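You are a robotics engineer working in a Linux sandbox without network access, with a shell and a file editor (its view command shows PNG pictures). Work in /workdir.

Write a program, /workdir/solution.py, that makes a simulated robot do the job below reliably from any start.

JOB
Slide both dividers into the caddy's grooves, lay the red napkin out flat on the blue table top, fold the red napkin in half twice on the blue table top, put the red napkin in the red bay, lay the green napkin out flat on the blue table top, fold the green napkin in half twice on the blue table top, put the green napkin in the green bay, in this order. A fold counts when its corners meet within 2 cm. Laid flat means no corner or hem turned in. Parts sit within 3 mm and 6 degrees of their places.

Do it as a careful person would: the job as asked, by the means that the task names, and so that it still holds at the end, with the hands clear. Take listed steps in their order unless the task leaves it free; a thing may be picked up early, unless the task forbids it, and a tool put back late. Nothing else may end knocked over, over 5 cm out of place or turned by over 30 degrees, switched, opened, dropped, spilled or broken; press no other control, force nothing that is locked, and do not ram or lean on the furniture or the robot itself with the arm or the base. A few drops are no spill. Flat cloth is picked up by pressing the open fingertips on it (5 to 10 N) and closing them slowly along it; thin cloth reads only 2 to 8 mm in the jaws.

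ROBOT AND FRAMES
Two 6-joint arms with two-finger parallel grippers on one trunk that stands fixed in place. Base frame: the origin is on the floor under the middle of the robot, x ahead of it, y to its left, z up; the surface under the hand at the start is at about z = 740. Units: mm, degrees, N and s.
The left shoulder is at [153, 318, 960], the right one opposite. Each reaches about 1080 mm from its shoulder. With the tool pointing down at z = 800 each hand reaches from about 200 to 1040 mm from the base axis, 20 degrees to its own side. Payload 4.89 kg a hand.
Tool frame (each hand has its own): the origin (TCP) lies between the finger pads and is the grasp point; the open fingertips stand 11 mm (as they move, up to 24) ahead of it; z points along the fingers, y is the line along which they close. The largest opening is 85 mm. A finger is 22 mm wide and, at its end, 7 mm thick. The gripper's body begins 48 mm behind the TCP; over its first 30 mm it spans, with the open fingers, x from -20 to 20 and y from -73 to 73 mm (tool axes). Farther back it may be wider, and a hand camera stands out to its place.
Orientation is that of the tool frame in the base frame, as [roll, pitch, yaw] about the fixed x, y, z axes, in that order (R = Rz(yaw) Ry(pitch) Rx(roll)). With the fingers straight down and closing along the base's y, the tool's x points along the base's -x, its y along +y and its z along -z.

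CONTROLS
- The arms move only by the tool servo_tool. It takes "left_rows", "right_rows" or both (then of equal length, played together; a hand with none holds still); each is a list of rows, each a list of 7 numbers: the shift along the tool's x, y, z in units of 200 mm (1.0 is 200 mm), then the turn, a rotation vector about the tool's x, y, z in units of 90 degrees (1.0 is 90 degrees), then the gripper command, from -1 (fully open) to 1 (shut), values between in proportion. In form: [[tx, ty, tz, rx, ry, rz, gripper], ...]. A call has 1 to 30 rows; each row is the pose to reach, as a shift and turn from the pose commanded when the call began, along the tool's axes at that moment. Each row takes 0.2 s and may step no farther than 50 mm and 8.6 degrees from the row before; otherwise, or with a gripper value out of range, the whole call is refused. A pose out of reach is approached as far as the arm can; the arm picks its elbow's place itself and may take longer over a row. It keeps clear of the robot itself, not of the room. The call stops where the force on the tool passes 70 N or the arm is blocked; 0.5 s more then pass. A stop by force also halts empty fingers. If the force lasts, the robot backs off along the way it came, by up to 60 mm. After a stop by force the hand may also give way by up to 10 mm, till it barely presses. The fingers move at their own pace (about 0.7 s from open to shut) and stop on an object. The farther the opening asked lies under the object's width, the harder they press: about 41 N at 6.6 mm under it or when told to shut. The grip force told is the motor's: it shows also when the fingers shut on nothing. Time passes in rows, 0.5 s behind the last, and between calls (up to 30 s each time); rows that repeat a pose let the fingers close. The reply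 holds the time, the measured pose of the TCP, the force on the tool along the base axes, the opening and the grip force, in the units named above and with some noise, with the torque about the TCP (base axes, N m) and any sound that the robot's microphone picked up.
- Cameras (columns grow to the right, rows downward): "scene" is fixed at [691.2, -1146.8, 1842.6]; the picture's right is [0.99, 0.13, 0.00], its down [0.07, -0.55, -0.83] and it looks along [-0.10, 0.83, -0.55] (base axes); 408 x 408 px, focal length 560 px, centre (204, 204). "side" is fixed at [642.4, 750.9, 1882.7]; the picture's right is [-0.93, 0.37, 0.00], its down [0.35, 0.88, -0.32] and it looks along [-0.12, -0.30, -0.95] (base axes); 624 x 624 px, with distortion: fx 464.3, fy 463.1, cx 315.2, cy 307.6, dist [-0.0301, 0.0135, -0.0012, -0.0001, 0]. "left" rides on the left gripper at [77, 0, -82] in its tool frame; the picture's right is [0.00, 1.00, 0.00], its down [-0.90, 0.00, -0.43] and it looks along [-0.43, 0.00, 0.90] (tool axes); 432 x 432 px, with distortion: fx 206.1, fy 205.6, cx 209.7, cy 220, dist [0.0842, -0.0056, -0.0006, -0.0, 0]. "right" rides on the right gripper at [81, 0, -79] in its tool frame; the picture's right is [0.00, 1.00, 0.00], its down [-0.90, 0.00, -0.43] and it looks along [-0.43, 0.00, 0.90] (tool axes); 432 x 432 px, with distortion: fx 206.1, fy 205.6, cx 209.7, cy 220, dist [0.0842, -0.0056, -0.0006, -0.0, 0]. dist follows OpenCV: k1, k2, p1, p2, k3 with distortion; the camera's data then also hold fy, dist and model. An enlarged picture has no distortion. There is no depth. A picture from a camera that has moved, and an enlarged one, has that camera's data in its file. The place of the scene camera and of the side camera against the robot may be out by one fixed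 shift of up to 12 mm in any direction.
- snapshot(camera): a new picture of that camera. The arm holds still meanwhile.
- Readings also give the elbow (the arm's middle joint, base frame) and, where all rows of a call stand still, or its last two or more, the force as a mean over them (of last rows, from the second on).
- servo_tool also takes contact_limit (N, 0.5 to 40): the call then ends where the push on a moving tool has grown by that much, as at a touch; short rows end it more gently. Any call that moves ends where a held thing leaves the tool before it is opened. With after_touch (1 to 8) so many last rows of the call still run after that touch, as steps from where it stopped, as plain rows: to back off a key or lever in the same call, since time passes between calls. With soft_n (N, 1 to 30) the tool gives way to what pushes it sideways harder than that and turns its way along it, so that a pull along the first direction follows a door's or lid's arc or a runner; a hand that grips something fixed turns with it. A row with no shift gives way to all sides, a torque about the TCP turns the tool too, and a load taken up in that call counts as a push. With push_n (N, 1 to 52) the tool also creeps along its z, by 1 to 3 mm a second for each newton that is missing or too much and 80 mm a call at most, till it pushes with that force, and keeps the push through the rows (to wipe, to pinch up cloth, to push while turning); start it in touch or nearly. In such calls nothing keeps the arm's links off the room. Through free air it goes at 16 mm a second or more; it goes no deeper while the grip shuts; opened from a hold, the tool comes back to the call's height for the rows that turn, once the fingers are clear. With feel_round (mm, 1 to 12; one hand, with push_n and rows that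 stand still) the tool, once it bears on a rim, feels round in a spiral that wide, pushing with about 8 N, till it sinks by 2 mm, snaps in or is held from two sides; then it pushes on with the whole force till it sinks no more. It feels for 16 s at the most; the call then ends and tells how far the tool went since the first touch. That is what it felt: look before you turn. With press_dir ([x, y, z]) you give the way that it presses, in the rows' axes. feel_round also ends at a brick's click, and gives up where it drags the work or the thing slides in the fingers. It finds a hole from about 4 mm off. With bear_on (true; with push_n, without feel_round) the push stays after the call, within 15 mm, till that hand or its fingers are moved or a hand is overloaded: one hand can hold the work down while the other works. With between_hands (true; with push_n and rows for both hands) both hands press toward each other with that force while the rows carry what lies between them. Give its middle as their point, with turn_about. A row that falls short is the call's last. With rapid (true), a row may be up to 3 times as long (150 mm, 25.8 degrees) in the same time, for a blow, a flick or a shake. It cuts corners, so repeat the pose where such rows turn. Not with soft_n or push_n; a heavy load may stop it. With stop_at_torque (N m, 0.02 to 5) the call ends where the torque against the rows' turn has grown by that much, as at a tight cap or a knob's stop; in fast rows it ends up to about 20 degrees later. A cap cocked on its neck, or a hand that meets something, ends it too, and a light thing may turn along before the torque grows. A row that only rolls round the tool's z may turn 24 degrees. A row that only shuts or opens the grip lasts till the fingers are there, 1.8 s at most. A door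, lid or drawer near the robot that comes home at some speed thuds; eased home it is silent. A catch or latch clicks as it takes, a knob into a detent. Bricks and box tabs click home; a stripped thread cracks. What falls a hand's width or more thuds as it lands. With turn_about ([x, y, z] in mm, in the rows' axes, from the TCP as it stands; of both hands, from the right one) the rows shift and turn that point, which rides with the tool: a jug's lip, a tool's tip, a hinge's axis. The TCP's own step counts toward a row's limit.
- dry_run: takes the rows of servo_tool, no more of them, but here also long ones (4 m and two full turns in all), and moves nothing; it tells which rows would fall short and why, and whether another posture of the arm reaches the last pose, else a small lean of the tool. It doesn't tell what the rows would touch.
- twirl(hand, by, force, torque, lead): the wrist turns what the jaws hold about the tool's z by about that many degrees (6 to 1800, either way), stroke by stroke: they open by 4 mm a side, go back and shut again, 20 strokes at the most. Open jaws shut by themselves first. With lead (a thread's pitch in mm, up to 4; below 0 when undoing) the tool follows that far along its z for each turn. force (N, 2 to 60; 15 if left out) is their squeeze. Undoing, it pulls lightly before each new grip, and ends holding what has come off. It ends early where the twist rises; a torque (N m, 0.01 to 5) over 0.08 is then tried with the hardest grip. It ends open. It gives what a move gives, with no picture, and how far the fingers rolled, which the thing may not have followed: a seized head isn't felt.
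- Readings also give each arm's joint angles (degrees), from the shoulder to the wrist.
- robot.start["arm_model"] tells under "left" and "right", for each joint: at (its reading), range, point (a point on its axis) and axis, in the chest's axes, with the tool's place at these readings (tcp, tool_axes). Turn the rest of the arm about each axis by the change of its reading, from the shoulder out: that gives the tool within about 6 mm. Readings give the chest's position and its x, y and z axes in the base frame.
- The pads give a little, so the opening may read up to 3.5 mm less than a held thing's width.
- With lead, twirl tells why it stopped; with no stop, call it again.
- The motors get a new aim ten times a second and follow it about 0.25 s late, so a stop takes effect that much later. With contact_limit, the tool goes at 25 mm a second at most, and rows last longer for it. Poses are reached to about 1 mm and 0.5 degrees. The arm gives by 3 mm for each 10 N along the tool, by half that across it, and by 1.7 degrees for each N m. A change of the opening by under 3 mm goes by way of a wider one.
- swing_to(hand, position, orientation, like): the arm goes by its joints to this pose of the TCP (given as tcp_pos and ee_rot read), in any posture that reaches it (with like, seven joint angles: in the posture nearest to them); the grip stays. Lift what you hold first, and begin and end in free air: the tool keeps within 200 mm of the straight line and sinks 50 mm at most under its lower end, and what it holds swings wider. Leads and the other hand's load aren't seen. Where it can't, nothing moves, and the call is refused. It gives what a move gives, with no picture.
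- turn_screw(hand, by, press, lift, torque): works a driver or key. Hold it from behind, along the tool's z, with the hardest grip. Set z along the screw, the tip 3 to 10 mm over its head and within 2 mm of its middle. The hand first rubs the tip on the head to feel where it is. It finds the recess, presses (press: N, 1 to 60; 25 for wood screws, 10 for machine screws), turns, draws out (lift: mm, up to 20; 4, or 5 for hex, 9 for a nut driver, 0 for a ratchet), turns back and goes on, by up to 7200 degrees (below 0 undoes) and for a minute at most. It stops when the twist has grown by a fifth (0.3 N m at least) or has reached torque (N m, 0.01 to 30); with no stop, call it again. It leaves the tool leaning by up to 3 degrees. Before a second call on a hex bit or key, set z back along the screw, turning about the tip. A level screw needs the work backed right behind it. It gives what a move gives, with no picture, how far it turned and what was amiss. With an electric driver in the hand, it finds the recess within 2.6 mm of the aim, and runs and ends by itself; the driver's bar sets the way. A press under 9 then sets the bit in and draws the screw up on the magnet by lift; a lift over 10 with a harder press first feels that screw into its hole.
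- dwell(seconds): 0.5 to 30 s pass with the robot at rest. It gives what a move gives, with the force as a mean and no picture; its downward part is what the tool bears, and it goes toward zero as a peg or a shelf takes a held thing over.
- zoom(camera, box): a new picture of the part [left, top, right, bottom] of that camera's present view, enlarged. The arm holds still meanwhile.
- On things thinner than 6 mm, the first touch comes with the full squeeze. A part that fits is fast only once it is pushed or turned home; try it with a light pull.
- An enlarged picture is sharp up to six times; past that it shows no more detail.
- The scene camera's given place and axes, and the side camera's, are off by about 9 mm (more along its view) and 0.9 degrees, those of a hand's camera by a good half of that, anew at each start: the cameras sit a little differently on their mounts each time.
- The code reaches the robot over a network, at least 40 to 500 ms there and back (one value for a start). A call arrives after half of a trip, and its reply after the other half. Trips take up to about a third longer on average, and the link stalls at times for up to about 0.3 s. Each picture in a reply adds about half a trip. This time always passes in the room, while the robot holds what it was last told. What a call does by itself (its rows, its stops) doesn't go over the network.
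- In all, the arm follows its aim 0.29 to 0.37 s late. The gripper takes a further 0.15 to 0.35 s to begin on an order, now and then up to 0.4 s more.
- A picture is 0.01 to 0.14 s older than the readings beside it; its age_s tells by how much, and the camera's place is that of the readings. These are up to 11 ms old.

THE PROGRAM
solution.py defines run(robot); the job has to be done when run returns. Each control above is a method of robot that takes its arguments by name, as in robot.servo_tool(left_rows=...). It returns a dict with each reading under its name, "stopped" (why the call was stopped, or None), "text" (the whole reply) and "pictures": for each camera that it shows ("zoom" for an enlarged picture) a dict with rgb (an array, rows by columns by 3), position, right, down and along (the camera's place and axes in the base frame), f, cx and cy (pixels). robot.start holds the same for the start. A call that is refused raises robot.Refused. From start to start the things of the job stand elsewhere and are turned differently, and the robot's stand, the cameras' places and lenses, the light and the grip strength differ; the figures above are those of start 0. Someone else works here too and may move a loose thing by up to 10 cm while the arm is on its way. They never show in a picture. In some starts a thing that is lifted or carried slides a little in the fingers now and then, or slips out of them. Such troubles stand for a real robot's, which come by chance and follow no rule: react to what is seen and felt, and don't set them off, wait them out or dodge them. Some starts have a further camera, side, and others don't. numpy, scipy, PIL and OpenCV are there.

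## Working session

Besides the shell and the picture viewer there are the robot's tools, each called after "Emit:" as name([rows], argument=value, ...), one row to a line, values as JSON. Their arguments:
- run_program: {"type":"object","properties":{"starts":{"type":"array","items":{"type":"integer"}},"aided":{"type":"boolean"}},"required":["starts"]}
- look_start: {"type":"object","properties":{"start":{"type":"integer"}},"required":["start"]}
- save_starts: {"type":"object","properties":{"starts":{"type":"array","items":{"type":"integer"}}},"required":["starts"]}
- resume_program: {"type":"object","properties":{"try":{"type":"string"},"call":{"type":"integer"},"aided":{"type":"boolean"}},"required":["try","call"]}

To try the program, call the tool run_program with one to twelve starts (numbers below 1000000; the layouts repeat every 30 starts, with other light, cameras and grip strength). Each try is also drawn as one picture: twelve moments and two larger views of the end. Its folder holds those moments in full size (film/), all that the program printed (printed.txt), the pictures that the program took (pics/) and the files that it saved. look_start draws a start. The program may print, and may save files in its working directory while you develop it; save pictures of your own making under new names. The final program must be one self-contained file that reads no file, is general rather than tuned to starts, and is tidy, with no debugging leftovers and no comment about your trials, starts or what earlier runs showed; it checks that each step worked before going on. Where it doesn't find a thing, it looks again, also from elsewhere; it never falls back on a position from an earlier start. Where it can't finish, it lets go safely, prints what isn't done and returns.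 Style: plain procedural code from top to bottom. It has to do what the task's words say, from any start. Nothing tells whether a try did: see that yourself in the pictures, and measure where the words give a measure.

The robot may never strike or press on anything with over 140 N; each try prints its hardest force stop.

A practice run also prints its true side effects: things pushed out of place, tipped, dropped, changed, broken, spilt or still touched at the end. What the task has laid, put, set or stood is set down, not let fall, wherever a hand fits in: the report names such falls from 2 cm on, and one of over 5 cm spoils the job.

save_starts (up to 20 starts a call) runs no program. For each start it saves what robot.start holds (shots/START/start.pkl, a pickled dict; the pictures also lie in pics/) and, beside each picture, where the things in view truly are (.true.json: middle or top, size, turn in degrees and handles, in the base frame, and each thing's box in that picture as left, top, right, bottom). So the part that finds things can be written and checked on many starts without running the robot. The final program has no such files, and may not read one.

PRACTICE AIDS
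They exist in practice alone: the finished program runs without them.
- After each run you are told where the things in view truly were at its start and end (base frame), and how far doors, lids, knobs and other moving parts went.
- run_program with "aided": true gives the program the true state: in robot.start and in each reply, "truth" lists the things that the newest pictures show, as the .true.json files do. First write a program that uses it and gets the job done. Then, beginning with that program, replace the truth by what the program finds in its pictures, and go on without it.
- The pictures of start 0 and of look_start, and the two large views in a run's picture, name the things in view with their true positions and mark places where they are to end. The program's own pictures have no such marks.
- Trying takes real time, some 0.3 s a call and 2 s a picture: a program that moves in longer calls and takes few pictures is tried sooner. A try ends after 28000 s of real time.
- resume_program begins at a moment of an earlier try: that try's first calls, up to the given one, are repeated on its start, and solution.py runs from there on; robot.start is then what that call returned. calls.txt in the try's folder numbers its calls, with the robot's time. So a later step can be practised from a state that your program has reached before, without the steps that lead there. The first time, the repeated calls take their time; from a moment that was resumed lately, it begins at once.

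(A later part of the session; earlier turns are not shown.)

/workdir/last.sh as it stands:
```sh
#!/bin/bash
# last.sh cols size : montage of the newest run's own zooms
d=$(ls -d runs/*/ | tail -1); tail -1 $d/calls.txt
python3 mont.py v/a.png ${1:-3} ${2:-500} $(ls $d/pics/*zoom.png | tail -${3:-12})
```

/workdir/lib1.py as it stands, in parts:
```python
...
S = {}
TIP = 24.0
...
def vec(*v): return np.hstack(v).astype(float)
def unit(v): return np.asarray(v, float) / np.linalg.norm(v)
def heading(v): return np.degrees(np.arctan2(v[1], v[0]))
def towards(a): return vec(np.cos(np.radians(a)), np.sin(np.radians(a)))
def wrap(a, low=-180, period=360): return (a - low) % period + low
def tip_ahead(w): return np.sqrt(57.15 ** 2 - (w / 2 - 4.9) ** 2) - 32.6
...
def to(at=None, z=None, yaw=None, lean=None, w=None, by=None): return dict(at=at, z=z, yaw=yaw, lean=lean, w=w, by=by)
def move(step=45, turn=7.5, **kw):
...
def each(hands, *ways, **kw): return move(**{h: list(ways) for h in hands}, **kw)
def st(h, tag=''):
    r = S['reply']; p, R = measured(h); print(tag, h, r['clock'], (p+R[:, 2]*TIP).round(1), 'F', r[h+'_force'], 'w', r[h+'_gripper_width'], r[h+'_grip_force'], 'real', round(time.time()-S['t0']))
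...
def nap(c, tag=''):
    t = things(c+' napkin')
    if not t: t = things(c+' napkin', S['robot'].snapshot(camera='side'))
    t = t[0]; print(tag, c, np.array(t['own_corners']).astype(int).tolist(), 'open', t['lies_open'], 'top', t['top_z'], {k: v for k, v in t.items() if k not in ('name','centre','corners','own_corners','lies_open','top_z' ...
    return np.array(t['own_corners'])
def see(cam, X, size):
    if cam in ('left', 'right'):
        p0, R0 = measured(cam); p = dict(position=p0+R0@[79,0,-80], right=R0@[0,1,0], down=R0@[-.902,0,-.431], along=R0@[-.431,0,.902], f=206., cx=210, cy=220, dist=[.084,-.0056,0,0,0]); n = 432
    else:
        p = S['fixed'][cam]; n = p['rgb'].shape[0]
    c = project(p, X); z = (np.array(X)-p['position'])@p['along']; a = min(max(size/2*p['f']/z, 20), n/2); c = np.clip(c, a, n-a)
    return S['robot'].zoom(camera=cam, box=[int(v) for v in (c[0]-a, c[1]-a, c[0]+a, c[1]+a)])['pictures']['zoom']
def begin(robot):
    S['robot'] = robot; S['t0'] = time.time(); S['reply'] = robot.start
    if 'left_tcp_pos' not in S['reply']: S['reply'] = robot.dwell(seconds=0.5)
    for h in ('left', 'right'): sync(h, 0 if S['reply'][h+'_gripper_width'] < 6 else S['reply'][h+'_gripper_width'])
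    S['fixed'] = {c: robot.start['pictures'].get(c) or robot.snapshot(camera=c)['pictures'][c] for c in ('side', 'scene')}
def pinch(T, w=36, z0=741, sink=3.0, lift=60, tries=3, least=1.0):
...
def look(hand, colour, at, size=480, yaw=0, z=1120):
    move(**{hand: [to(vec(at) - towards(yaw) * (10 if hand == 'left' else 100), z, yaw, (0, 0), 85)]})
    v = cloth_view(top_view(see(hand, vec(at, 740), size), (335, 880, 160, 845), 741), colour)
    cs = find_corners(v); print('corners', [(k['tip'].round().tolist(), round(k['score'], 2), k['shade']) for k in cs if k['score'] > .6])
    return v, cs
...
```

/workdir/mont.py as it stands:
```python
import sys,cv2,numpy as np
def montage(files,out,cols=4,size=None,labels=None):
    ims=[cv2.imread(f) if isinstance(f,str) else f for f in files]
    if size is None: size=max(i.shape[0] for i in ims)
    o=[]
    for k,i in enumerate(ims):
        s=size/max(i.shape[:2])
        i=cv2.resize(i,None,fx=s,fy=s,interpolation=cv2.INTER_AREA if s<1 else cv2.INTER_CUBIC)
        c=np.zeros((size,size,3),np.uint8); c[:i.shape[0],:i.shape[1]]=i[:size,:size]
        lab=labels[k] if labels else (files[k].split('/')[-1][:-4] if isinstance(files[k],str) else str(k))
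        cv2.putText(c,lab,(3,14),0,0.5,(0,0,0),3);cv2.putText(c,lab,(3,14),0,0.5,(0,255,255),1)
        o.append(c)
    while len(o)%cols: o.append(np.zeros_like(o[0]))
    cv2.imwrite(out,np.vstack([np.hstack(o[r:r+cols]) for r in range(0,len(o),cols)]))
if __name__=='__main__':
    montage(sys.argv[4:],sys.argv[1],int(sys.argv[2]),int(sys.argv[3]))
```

View /workdir/runs/014_start0/pics/067_zoom.png

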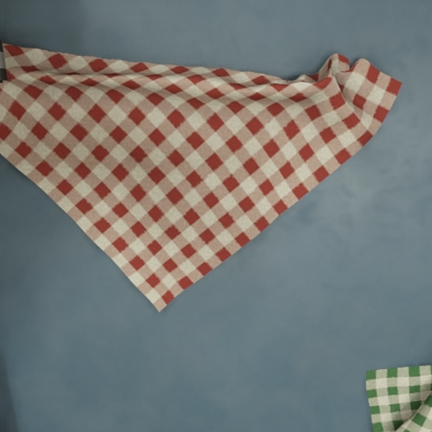

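```bash
cd /workdir && cat > e.py <<'E'
def run(robot):
    begin(robot); col = 'red'
    c = nap(col); b = 178
    pinch({'left': (c[1][:2] + 34 * towards(b), wrap(b - 270))}, w=42)
    move(left=[to((560, 380), 860, -70), to((380, 460), 1060, -45)], right=[to((400, 230), 860, 20), to((380, 240), 1060, 45)], step=35); st('left'); st('right'); nap(col)
    see('scene', (380, 350, 900), 450)
    each(('left', 'right'), to(by=(0, 0, -50)), to(by=(265, 0, -250)), to(by=(35, 0, -14)), step=30); st('left'); st('right'); nap(col)
    see('side', (560, 350, 740), 450)
    move(left=[to(w=50, by=(14, 14, 2)), to(by=(5, 5, 60))], right=[to(w=50, by=(14, -14, 2)), to(by=(5, -5, 60))], step=6)
    move(right=[to((500, -50), 1000, 0)])
    v, cs = look('left', col, (560, 350), 460); nap(col)
E
cat lib1.py per0.py e.py > solution.py
```

```text
(no output)
```

Emit:
resume_program(try="runs/014_start0", call=50, aided=true)

```text
start 0: the program ran to its end; ended at 119 s after 13 calls; force stops 0; side effects: none; picture: runs/015_start0/film.png
truly, at the start (base frame, mm): divider middle [576.0, 360.0, 766.0], turned -58.0 degrees; divider middle [692.0, 323.0, 766.0], turned -92.0 degrees; red napkin middle [475.0, 701.0, 759.0], its own corners [[462.0, 781.0, 741.0], [390.0, 681.0, 764.0], [434.0, 593.0, 741.0], [567.0, 773.0, 741.0]], 31% lying open; blue table top top [608.0, 380.0, 740.0], turned -90.0 degrees; red bay top [463.0, 45.0, 746.0], turned -90.0 degrees; green napkin middle [695.0, 690.0, 757.0], its own corners [[692.0, 796.0, 759.0], [682.0, 703.0, 741.0], [690.0, 562.0, 741.0], [730.0, 737.0, 741.0]], 25% lying open; green bay top [715.0, 45.0, 746.0], turned -90.0 degrees; table caddy middle [589.0, 45.0, 762.0], turned -90.0 degrees
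truly, at the end (base frame, mm): divider middle [567.0, 45.0, 772.0], turned -90.0 degrees; divider middle [612.0, 46.0, 772.0], turned -90.0 degrees; red napkin middle [559.0, 347.0, 742.0], its own corners [[689.0, 234.0, 741.0], [700.0, 478.0, 741.0], [403.0, 491.0, 741.0], [433.0, 214.0, 771.0]], 91% lying open; blue table top top [608.0, 380.0, 740.0], turned -90.0 degrees; red bay top [463.0, 45.0, 746.0], turned -90.0 degrees; green napkin middle [695.0, 690.0, 757.0], its own corners [[692.0, 796.0, 759.0], [682.0, 703.0, 741.0], [690.0, 562.0, 741.0], [730.0, 737.0, 741.0]], 25% lying open; green bay top [715.0, 45.0, 746.0], turned -90.0 degrees; table caddy middle [589.0, 45.0, 762.0], turned -90.0 degrees; light switch rocker middle [884.0, -200.0, 1143.0], turned to 7.0 degrees (shut -7.0, open 7.0)
truly, parts that move: light switch rocker turns from -7 (shut) to 7 (open) degrees: 7 at the start, 7 to 7 on the way, 7 at the end
 red [[404, 196, 741], [618, 344, 744], [414, 560, 741], [499, 366, 741]] open 0.54 top 768.0 
down left 98.8 [586.  344.8 739.2] F [-2.1, 0.1, 7.8] w 42.7 1.1 real 19
shut left 101.9 [585.6 344.9 741.4] F [1.0, -1.7, 6.6] w 1.9 40.5 real 30
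 left 105.2 [ 380.2  460.6 1059.4] F [0.4, -1.0, -0.3] w 1.9 41.0 real 44
 right 105.2 [ 378.2  241.1 1060.3] F [-0.4, 0.8, 0.7] w 1.7 40.4 real 44
 red [[381, 242, 1057], [386, 464, 1047], [337, 502, 799], [344, 233, 828]] open 0.18 top 1069.0 
 left 109.4 [680.4 459.7 745.6] F [-0.5, -0.3, 0.5] w 1.9 41.0 real 62
 right 109.4 [679.2 240.2 746.1] F [0.0, -0.8, -0.5] w 1.7 40.2 real 62
 red [[682, 241, 742], [690, 467, 741], [402, 492, 741], [432, 214, 771]] open 0.89 top 771.0 
corners [([406.0, 488.0], np.float64(0.92), 2), ([695.0, 477.0], np.float64(0.73), 1)]
 red [[689, 234, 741], [700, 478, 741], [403, 491, 741], [433, 214, 771]] open 0.91 top 771.0
```

```bash
cd /workdir && ./last.sh 3 500 3
```

```text
63 119.2 s zoom
```

View /workdir/v/a.png

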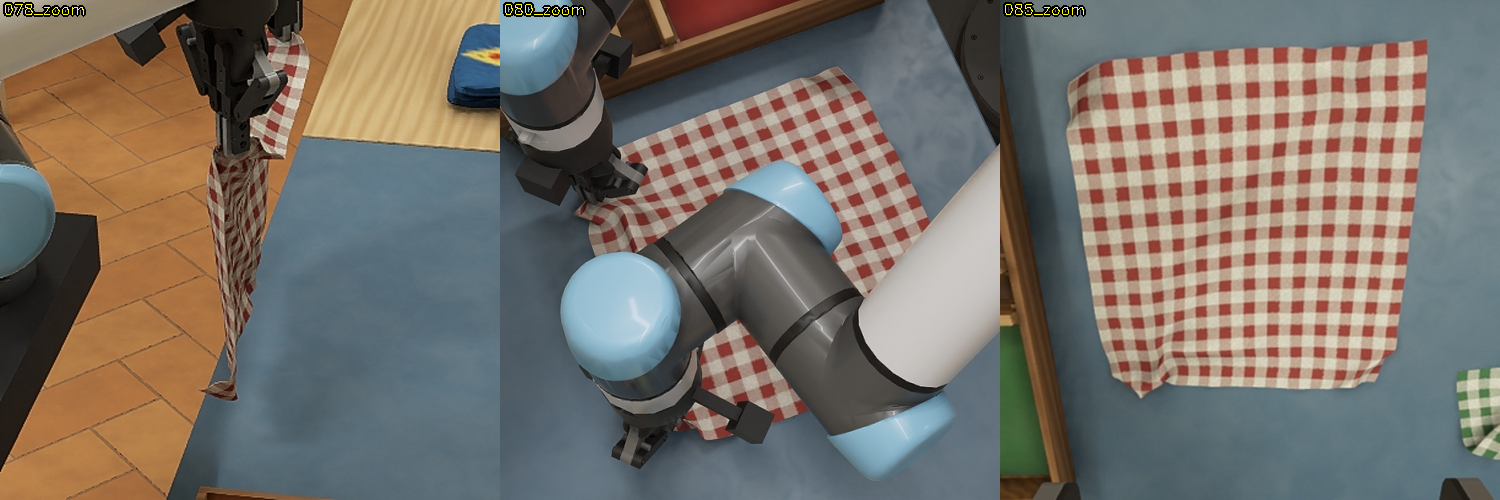

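```bash
cd /workdir && python3 -c "
import cv2
a=cv2.imread('runs/015_start0/pics/085_zoom.png'); cv2.imwrite('v/a.png',cv2.resize(a,None,fx=2.5,fy=2.5,interpolation=cv2.INTER_CUBIC))"; ls runs/015_start0/film; cat runs/015_start0/calls.txt | tail -14
```

```text
00_66s.png
01_71s.png
02_76s.png
03_76s.png
04_83s.png
05_89s.png
06_94s.png
07_99s.png
08_105s.png
09_105s.png
10_113s.png
11_119s.png
50 93.5 s zoom
51 93.7 s snapshot
52 93.8 s snapshot
53 97.5 s servo_tool
54 98.8 s servo_tool
55 101.9 s servo_tool
56 105.2 s servo_tool
57 105.3 s zoom
58 109.4 s servo_tool
59 109.5 s zoom
60 113.2 s servo_tool
61 116.6 s servo_tool
62 119.1 s servo_tool
63 119.2 s zoom
```

View /workdir/v/a.png

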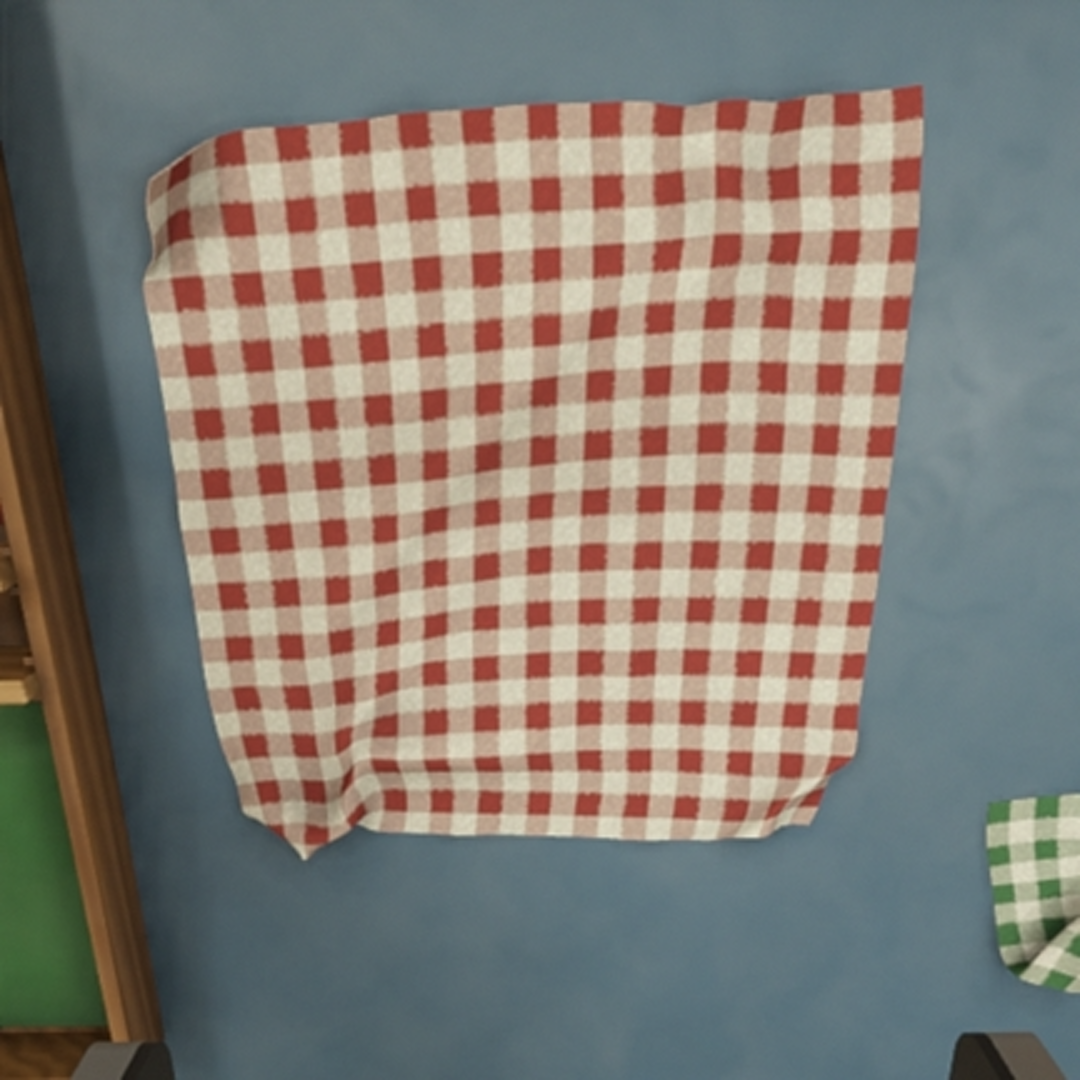

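```bash
cd /workdir && cat >> lib1.py <<'E'
def tipview(h, size=110): return see(h, S[h][:3] + [0, 0, 5], size)
E
cat > e.py <<'E'
def run(robot):
    begin(robot); col = 'red'; H = ('left', 'right')
    out = {'left': towards(45), 'right': towards(-45)}
    for h in H: tipview(h)
    each(H, to(z=739.5), step=3)
    for h in H: st(h); tipview(h)
    p = {h: S[h][:2].copy() for h in H}
    for ws in ((6, 12, 18, 24), (30, 36, 42, 48)):
        move(**{h: [to(p[h] + out[h] * v / 2, 741 + tip_ahead(v) - TIP - 2, w=v) for v in np.repeat(ws, 2)] for h in H})
        for h in H: st(h); tipview(h)
    each(H, to(by=(0, 0, 60)), step=10)
    move(right=[to((500, -50), 1000, 0)])
    v, cs = look('left', col, (560, 350), 460); nap(col)
E
cat lib1.py per0.py e.py > solution.py
```

```text
(no output)
```

Emit:
resume_program(try="runs/015_start0", call=59, aided=true)

```text
start 0: the program ran to its end; ended at 124 s after 17 calls; force stops 0; side effects: none; picture: runs/016_start0/film.png
truly, at the start (base frame, mm): divider middle [576.0, 360.0, 766.0], turned -58.0 degrees; divider middle [692.0, 323.0, 766.0], turned -92.0 degrees; red napkin middle [475.0, 701.0, 759.0], its own corners [[462.0, 781.0, 741.0], [390.0, 681.0, 764.0], [434.0, 593.0, 741.0], [567.0, 773.0, 741.0]], 31% lying open; blue table top top [608.0, 380.0, 740.0], turned -90.0 degrees; red bay top [463.0, 45.0, 746.0], turned -90.0 degrees; green napkin middle [695.0, 690.0, 757.0], its own corners [[692.0, 796.0, 759.0], [682.0, 703.0, 741.0], [690.0, 562.0, 741.0], [730.0, 737.0, 741.0]], 25% lying open; green bay top [715.0, 45.0, 746.0], turned -90.0 degrees; table caddy middle [589.0, 45.0, 762.0], turned -90.0 degrees
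truly, at the end (base frame, mm): divider middle [567.0, 45.0, 772.0], turned -90.0 degrees; divider middle [612.0, 46.0, 772.0], turned -90.0 degrees; red napkin middle [564.0, 348.0, 742.0], its own corners [[716.0, 206.0, 741.0], [715.0, 491.0, 741.0], [409.0, 496.0, 741.0], [435.0, 215.0, 771.0]], 94% lying open; blue table top top [608.0, 380.0, 740.0], turned -90.0 degrees; red bay top [463.0, 45.0, 746.0], turned -90.0 degrees; green napkin middle [695.0, 690.0, 757.0], its own corners [[692.0, 796.0, 759.0], [682.0, 703.0, 741.0], [690.0, 562.0, 741.0], [730.0, 737.0, 741.0]], 25% lying open; green bay top [715.0, 45.0, 746.0], turned -90.0 degrees; table caddy middle [589.0, 45.0, 762.0], turned -90.0 degrees; light switch rocker middle [884.0, -200.0, 1143.0], turned to 7.0 degrees (shut -7.0, open 7.0)
truly, parts that move: light switch rocker turns from -7 (shut) to 7 (open) degrees: 7 at the start, 7 to 7 on the way, 7 at the end
 left 111.3 [680.9 460.  741.5] F [-0.6, -0.3, 1.6] w 2.0 40.6 real 9
 right 111.3 [679.4 241.1 742.2] F [0.8, -0.4, 3.7] w 1.8 40.7 real 10
 left 113.8 [689.4 468.4 741.3] F [0.2, -0.7, 4.2] w 23.9 0.1 real 18
 right 113.8 [687.6 233.4 741.1] F [-1.5, 1.0, 3.3] w 24.0 0.6 real 19
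 left 116.3 [698.6 476.4 738.1] F [-1.6, -0.2, 6.4] w 47.8 0.4 real 27
 right 116.3 [696.1 224.9 738.5] F [-1.2, 1.3, 5.3] w 47.9 0.8 real 29
corners [([412.0, 492.0], np.float64(0.92), 2), ([713.0, 489.0], np.float64(0.89), 1), ([719.0, 207.0], np.float64(0.81), 0)]
 red [[716, 206, 741], [715, 491, 741], [409, 496, 741], [435, 215, 771]] open 0.94 top 771.0
```

```bash
cd /workdir && ./last.sh 4 400 9
```

```text
76 124.3 s zoom
```

View /workdir/v/a.png

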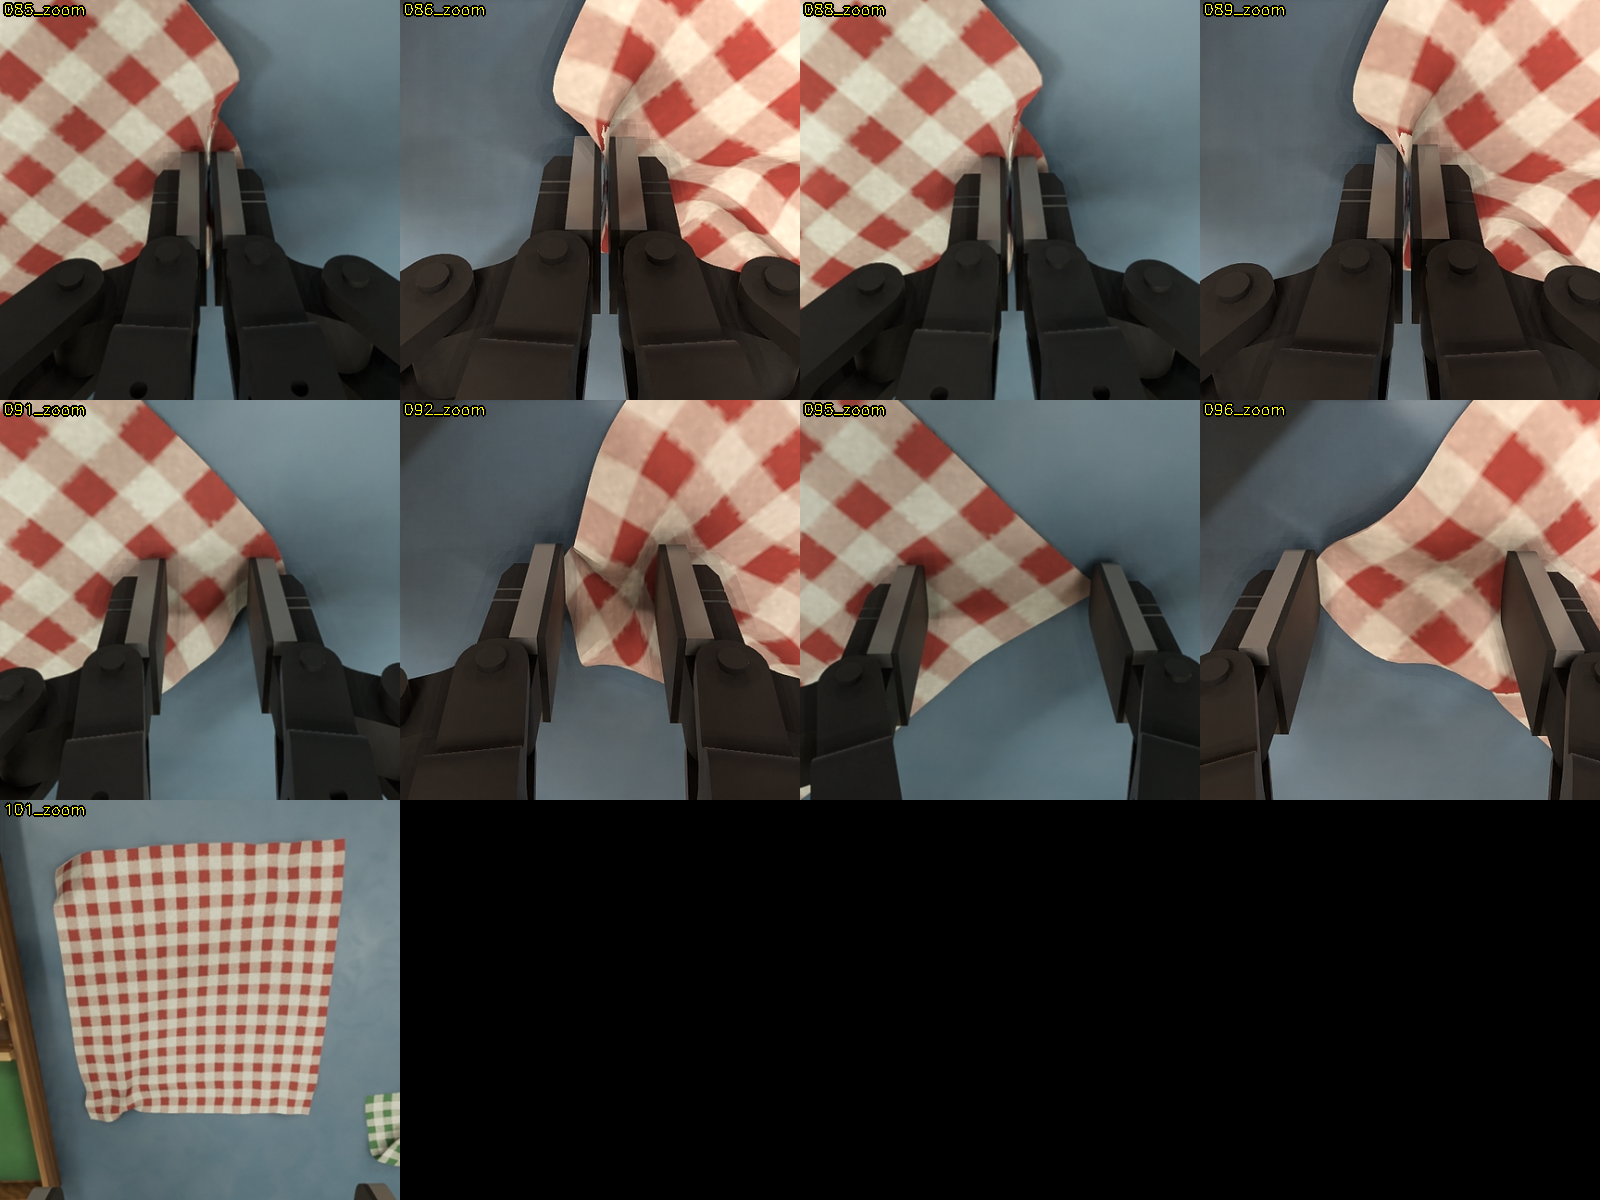

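```bash
cd /workdir && cat >> lib1.py <<'E'
def spread(T, wide=60, sink=2.0, z0=741):
    p = {h: S[h][:2].copy() for h in T}
    move(**{h: [to(p[h] + T[h] * v / 2, z0 + tip_ahead(v) - TIP - sink, w=v) for v in np.repeat(np.arange(6, wide + 1, 6), 2)] for h in T})
E
cat > e.py <<'E'
def run(robot):
    begin(robot); col = 'red'
    move(left=[to((560, 600), 1000)])
    for tip, b in (((411, 196), 45), ((718, 198), 135)):
        move(right=[to(vec(tip) + 52 * towards(b), 830, b - 90, (0, 0), 85)])
        see('right', vec(tip, 745) + vec(20 * towards(b), 0), 150); see('scene', vec(tip, 745), 150)
        move(right=[to(w=0), to(z=780), to(z=748)])
        move(right=[to(z=739.5)], step=3); st('right'); tipview('right')
        spread({'right': -towards(b)}); st('right'); tipview('right')
        move(right=[to(z=830), to(vec(tip) + 52 * towards(b), w=85)], step=20)
        see('right', vec(tip, 745) + vec(20 * towards(b), 0), 150); nap(col)
    move(right=[to((500, -50), 1000, 0)])
    v, cs = look('left', col, (560, 350), 460); nap(col)
E
cat lib1.py per0.py e.py > solution.py
```

```text
(no output)
```

Emit:
resume_program(try="runs/016_start0", call=76, aided=true)

```text
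start 0: the program ran to its end; ended at 160 s after 26 calls; force stops 0; side effects: none; picture: runs/017_start0/film.png
truly, at the start (base frame, mm): divider middle [576.0, 360.0, 766.0], turned -58.0 degrees; divider middle [692.0, 323.0, 766.0], turned -92.0 degrees; red napkin middle [475.0, 701.0, 759.0], its own corners [[462.0, 781.0, 741.0], [390.0, 681.0, 764.0], [434.0, 593.0, 741.0], [567.0, 773.0, 741.0]], 31% lying open; blue table top top [608.0, 380.0, 740.0], turned -90.0 degrees; red bay top [463.0, 45.0, 746.0], turned -90.0 degrees; green napkin middle [695.0, 690.0, 757.0], its own corners [[692.0, 796.0, 759.0], [682.0, 703.0, 741.0], [690.0, 562.0, 741.0], [730.0, 737.0, 741.0]], 25% lying open; green bay top [715.0, 45.0, 746.0], turned -90.0 degrees; table caddy middle [589.0, 45.0, 762.0], turned -90.0 degrees
truly, at the end (base frame, mm): divider middle [567.0, 45.0, 772.0], turned -90.0 degrees; divider middle [612.0, 46.0, 772.0], turned -90.0 degrees; red napkin middle [530.0, 313.0, 741.0], its own corners [[682.0, 169.0, 741.0], [680.0, 460.0, 741.0], [374.0, 460.0, 741.0], [395.0, 174.0, 770.0]], 97% lying open; blue table top top [608.0, 380.0, 740.0], turned -90.0 degrees; red bay top [463.0, 45.0, 746.0], turned -90.0 degrees; green napkin middle [695.0, 690.0, 757.0], its own corners [[692.0, 796.0, 759.0], [682.0, 703.0, 741.0], [690.0, 562.0, 741.0], [730.0, 737.0, 741.0]], 25% lying open; green bay top [715.0, 45.0, 746.0], turned -90.0 degrees; table caddy middle [589.0, 45.0, 762.0], turned -90.0 degrees; light switch rocker middle [884.0, -200.0, 1143.0], turned to 7.0 degrees (shut -7.0, open 7.0)
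truly, parts that move: light switch rocker turns from -7 (shut) to 7 (open) degrees: 7 at the start, 7 to 7 on the way, 7 at the end
 right 133.8 [446.9 233.1 740.9] F [-1.3, -1.1, 4.2] w 0.1 33.1 real 15
 right 138.7 [427.3 211.8 735.6] F [1.6, 0.0, 5.7] w 60.6 1.4 real 29
 red [[682, 170, 741], [681, 460, 741], [375, 460, 741], [396, 174, 770]] open 0.97 top 770.0 
 right 148.3 [681.4 233.9 741. ] F [-0.4, 0.1, 3.5] w 0.0 32.6 real 48
 right 153.1 [702.  213.2 735.5] F [-1.5, 0.6, 4.7] w 60.7 1.7 real 64
 red [[682, 169, 741], [680, 460, 741], [374, 460, 741], [395, 174, 770]] open 0.97 top 770.0 
corners [([383.0, 457.0], np.float64(0.9), 2), ([680.0, 458.0], np.float64(0.89), 1), ([397.0, 162.0], np.float64(0.85), 1), ([686.0, 170.0], np.float64(0.84), 0)]
 red [[682, 169, 741], [680, 460, 741], [374, 460, 741], [395, 174, 770]] open 0.97 top 770.0
```

```bash
cd /workdir && ./last.sh 5 380 11
```

```text
102 160.0 s zoom
```

View /workdir/v/a.png

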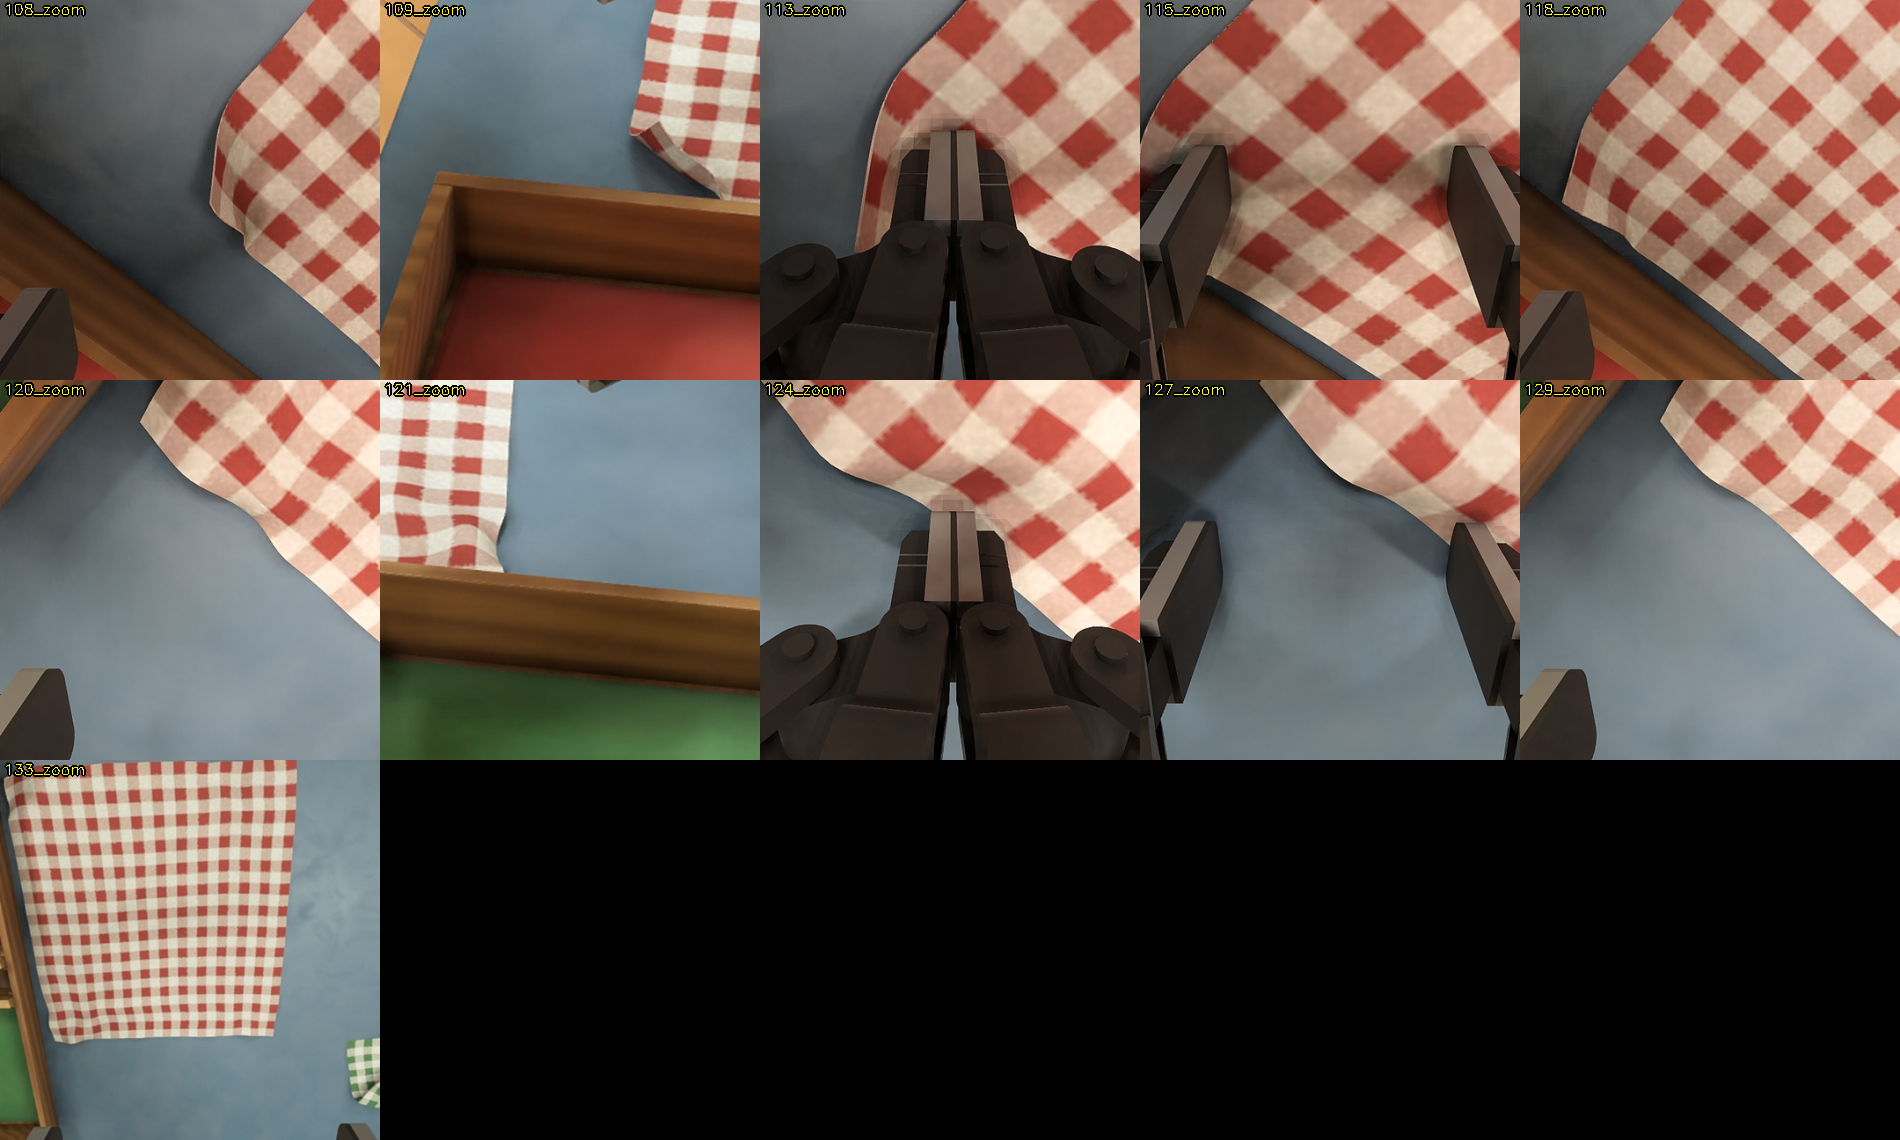

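```bash
cd /workdir && cat > e.py <<'E'
def run(robot):
    begin(robot); col = 'red'
    move(left=[to((560, 600), 1000)])
    B = vec(435, 215, 755)
    for yaw in (-45, 45, 135):
        move(right=[to(B[:2] + 30 * towards(yaw), 810, yaw, (0, 0), 85)])
        see('right', B, 100)
    move(right=[to(z=850), to((453, 238), 830, -45, w=0), to(z=750)], left=[to((560, 380), 800, 0, w=0), to(z=748)])
    move(right=[to(z=743.5)], left=[to(z=739)], step=3); st('left'); st('right'); tipview('right')
    for k in range(3):
        move(right=[to(by=(-14, -14, 0))], step=4); st('right'); tipview('right'); nap(col)
    move(right=[to(z=739)], step=3); st('right')
    move(right=[to(z=810), to(B[:2] + 30 * towards(-45), w=85)]); see('right', B, 100); nap(col)
E
cat lib1.py per0.py e.py > solution.py
```

```text
(no output)
```

Emit:
resume_program(try="runs/016_start0", call=76, aided=true)

```text
start 0: the program ran to its end; ended at 154 s after 22 calls; force stops 0; side effects: napkin red is still touched; picture: runs/018_start0/film.png
truly, at the start (base frame, mm): divider middle [576.0, 360.0, 766.0], turned -58.0 degrees; divider middle [692.0, 323.0, 766.0], turned -92.0 degrees; red napkin middle [475.0, 701.0, 759.0], its own corners [[462.0, 781.0, 741.0], [390.0, 681.0, 764.0], [434.0, 593.0, 741.0], [567.0, 773.0, 741.0]], 31% lying open; blue table top top [608.0, 380.0, 740.0], turned -90.0 degrees; red bay top [463.0, 45.0, 746.0], turned -90.0 degrees; green napkin middle [695.0, 690.0, 757.0], its own corners [[692.0, 796.0, 759.0], [682.0, 703.0, 741.0], [690.0, 562.0, 741.0], [730.0, 737.0, 741.0]], 25% lying open; green bay top [715.0, 45.0, 746.0], turned -90.0 degrees; table caddy middle [589.0, 45.0, 762.0], turned -90.0 degrees
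truly, at the end (base frame, mm): divider middle [567.0, 45.0, 772.0], turned -90.0 degrees; divider middle [612.0, 46.0, 772.0], turned -90.0 degrees; red napkin middle [553.0, 348.0, 744.0], its own corners [[674.0, 188.0, 741.0], [699.0, 482.0, 741.0], [394.0, 465.0, 741.0], [433.0, 251.0, 746.0]], 79% lying open; blue table top top [608.0, 380.0, 740.0], turned -90.0 degrees; red bay top [463.0, 45.0, 746.0], turned -90.0 degrees; green napkin middle [695.0, 690.0, 757.0], its own corners [[692.0, 796.0, 759.0], [682.0, 703.0, 741.0], [690.0, 562.0, 741.0], [730.0, 737.0, 741.0]], 25% lying open; green bay top [715.0, 45.0, 746.0], turned -90.0 degrees; table caddy middle [589.0, 45.0, 762.0], turned -90.0 degrees
truly, parts that move: light switch rocker turns from -7 (shut) to 7 (open) degrees: 7 at the start, 7 to 7 on the way, 7 at the end
 left 145.5 [560.7 379.9 741.1] F [-0.3, -0.6, 4.2] w 0.0 33.3 real 34
 right 145.5 [452.6 237.4 743.3] F [-0.6, -0.4, 0.6] w 0.0 33.1 real 34
 right 147.3 [438.6 223.6 742.7] F [-0.6, 0.1, -0.2] w 0.0 32.7 real 42
 red [[716, 206, 741], [715, 491, 741], [409, 496, 741], [423, 201, 755]] open 0.95 top 755.0 
 right 149.1 [424.6 210.  743.1] F [-0.5, 0.1, 0.2] w 0.0 32.8 real 49
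 red [[710, 200, 741], [713, 491, 741], [406, 491, 741], [409, 190, 754]] open 0.97 top 754.0 
 right 150.9 [410.8 196.1 743.6] F [1.0, 1.7, 0.2] w 0.0 32.5 real 58
 red [[685, 192, 741], [704, 484, 741], [398, 473, 741], [395, 179, 756]] open 0.92 top 756.0 
 right 152.1 [411.1 196.3 741. ] F [0.4, 0.3, 5.5] w 0.0 33.1 real 65
 red [[674, 188, 741], [699, 482, 741], [394, 465, 741], [433, 251, 746]] open 0.79 top 764.0
```

```bash
cd /workdir && ./last.sh 4 432 8
```

```text
98 154.3 s zoom
```

View /workdir/v/a.png

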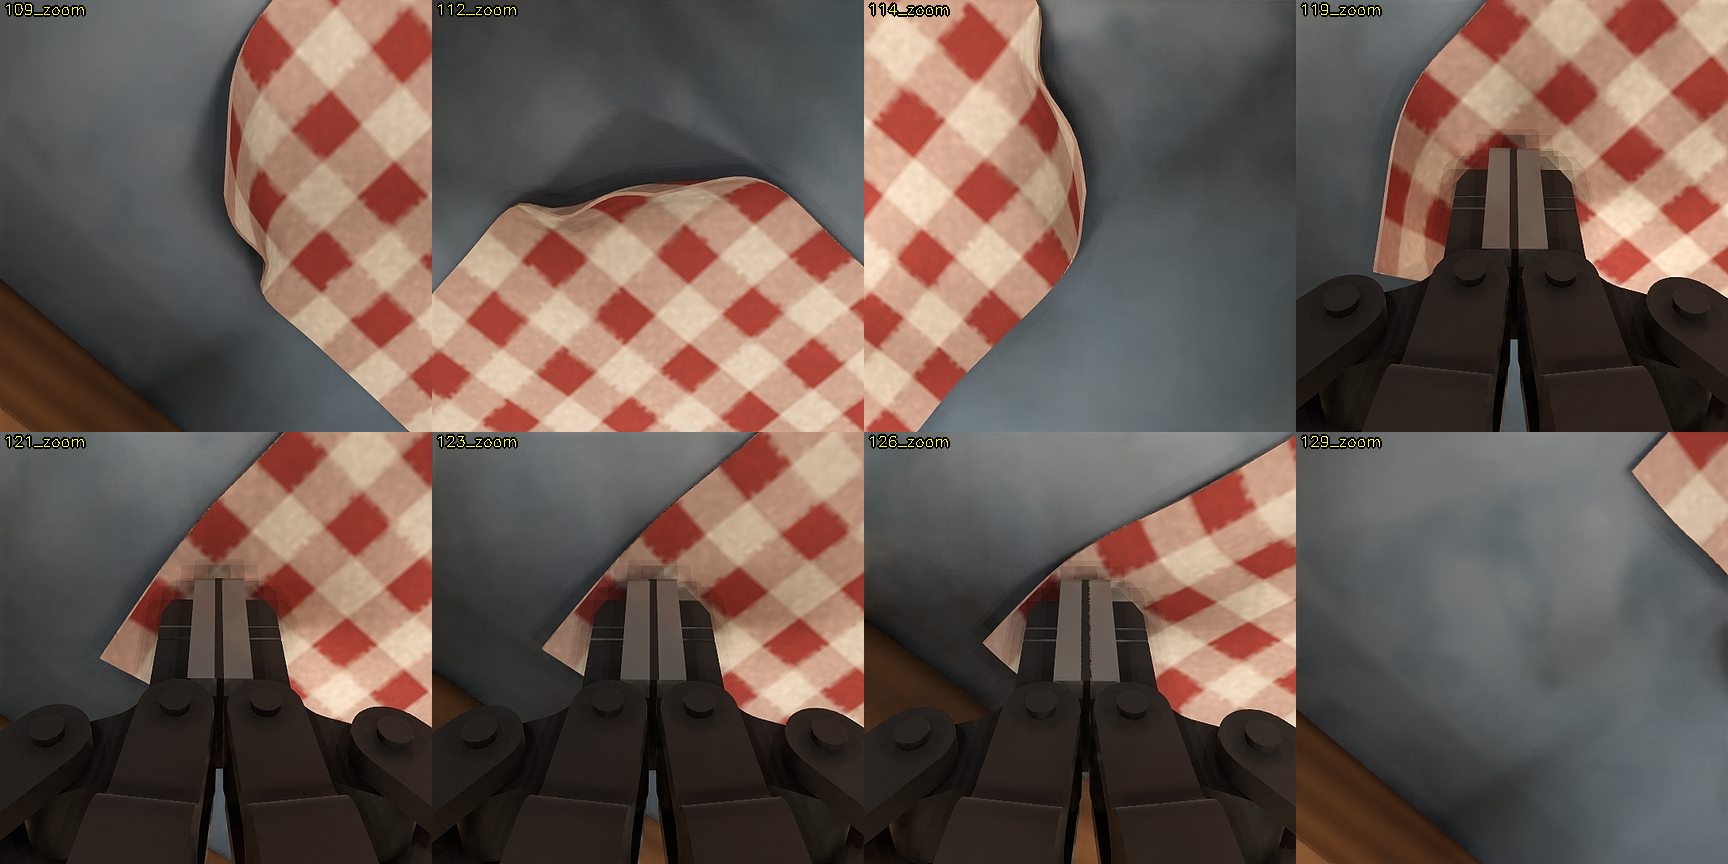

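```bash
cd /workdir && ls runs/018_start0/pics | tail -12; python3 - <<'E'
import cv2,glob
f=sorted(glob.glob('/workdir/runs/018_start0/pics/*side.png'))
print(f[-3:])
a=cv2.imread('/workdir/runs/018_start0/film.png'); cv2.imwrite('/workdir/v/a.png',cv2.resize(a[600:],None,fx=1.5,fy=1.5,interpolation=cv2.INTER_CUBIC))
E
```

```text
114_zoom.json
114_zoom.png
119_zoom.json
119_zoom.png
121_zoom.json
121_zoom.png
123_zoom.json
123_zoom.png
126_zoom.json
126_zoom.png
129_zoom.json
129_zoom.png
['/workdir/runs/018_start0/pics/105_side.png']
```

View /workdir/v/a.png

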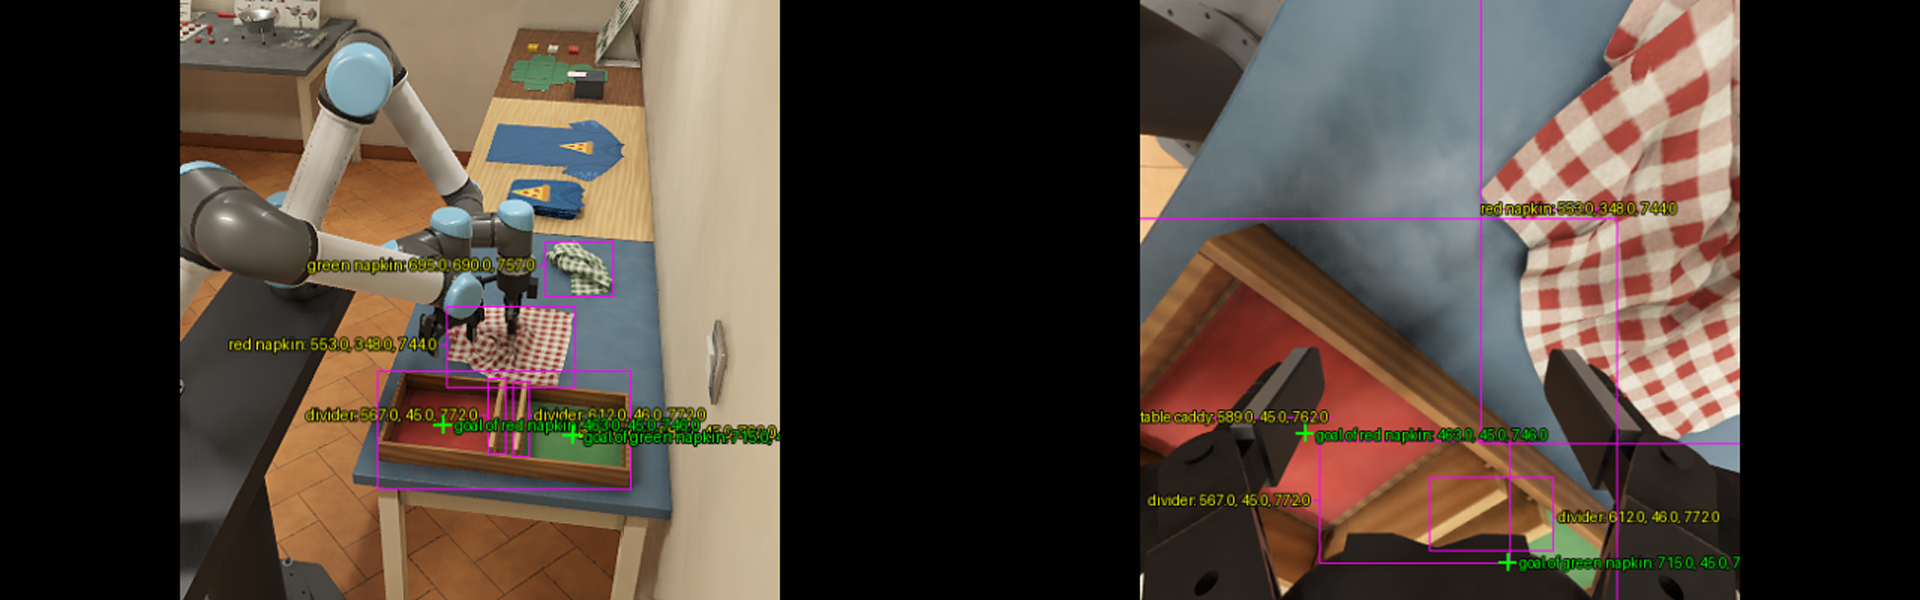

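```bash
cd /workdir && cat >> lib1.py <<'E'
def iron(h, tip, b):
    d = towards(b)
    move(**{h: [to(vec(tip) + 62 * d, 810, wrap(b - 90, -90, 180), (0, 0), 0), to(z=765)]})
    move(**{h: [to(vec(tip) + 34 * d, 748), to(vec(tip) + 20 * d, 744), to(vec(tip) + 16 * d, 738.5), to(vec(tip) + 10 * d), to(z=760)]}, step=8)
    move(**{h: [to(z=820)]})
E
cat > e.py <<'E'
def run(robot):
    begin(robot); col = 'red'; H = ('left', 'right')
    move(left=[to((560, 600), 1000)])
    iron('right', (411, 196), 45); nap(col)
    c = nap(col); iron('right', c[0][:2], 135); nap(col)
    move(right=[to((500, -50), 1000, 0)])
    v, cs = look('left', col, (560, 350), 460); c = nap(col)[:, :2]
    L, R = (c[1] + c[2]) / 2, (c[0] + c[3]) / 2; d = unit(L - R); a = heading(d) - 90
    pinch({'left': (L - 14 * d, a - 90), 'right': (R + 14 * d, a + 90)}, w=36)
    each(H, to(by=(0, 0, 160)), step=20); st('left'); st('right'); nap(col)
    see('scene', (560, 350, 820), 400)
    each(H, to(by=(-30, 0, 0)), to(by=(0, 0, -20)), to(by=(40, 0, -20)), to(by=(115, 0, -110)), to(by=(25, 0, -3)), step=15); st('left'); st('right'); nap(col)
    for h in H: tipview(h)
    each(H, to(w=20), to(), to(by=(6, 0, 3)), to(by=(25, 0, 2)), to(by=(0, 0, 50)), step=8)
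    move(right=[to((500, -50), 1000, 0)])
    v, cs = look('left', col, (620, 350), 400); c = nap(col)[:, :2]
E
cat lib1.py per0.py e.py > solution.py
```

```text
(no output)
```

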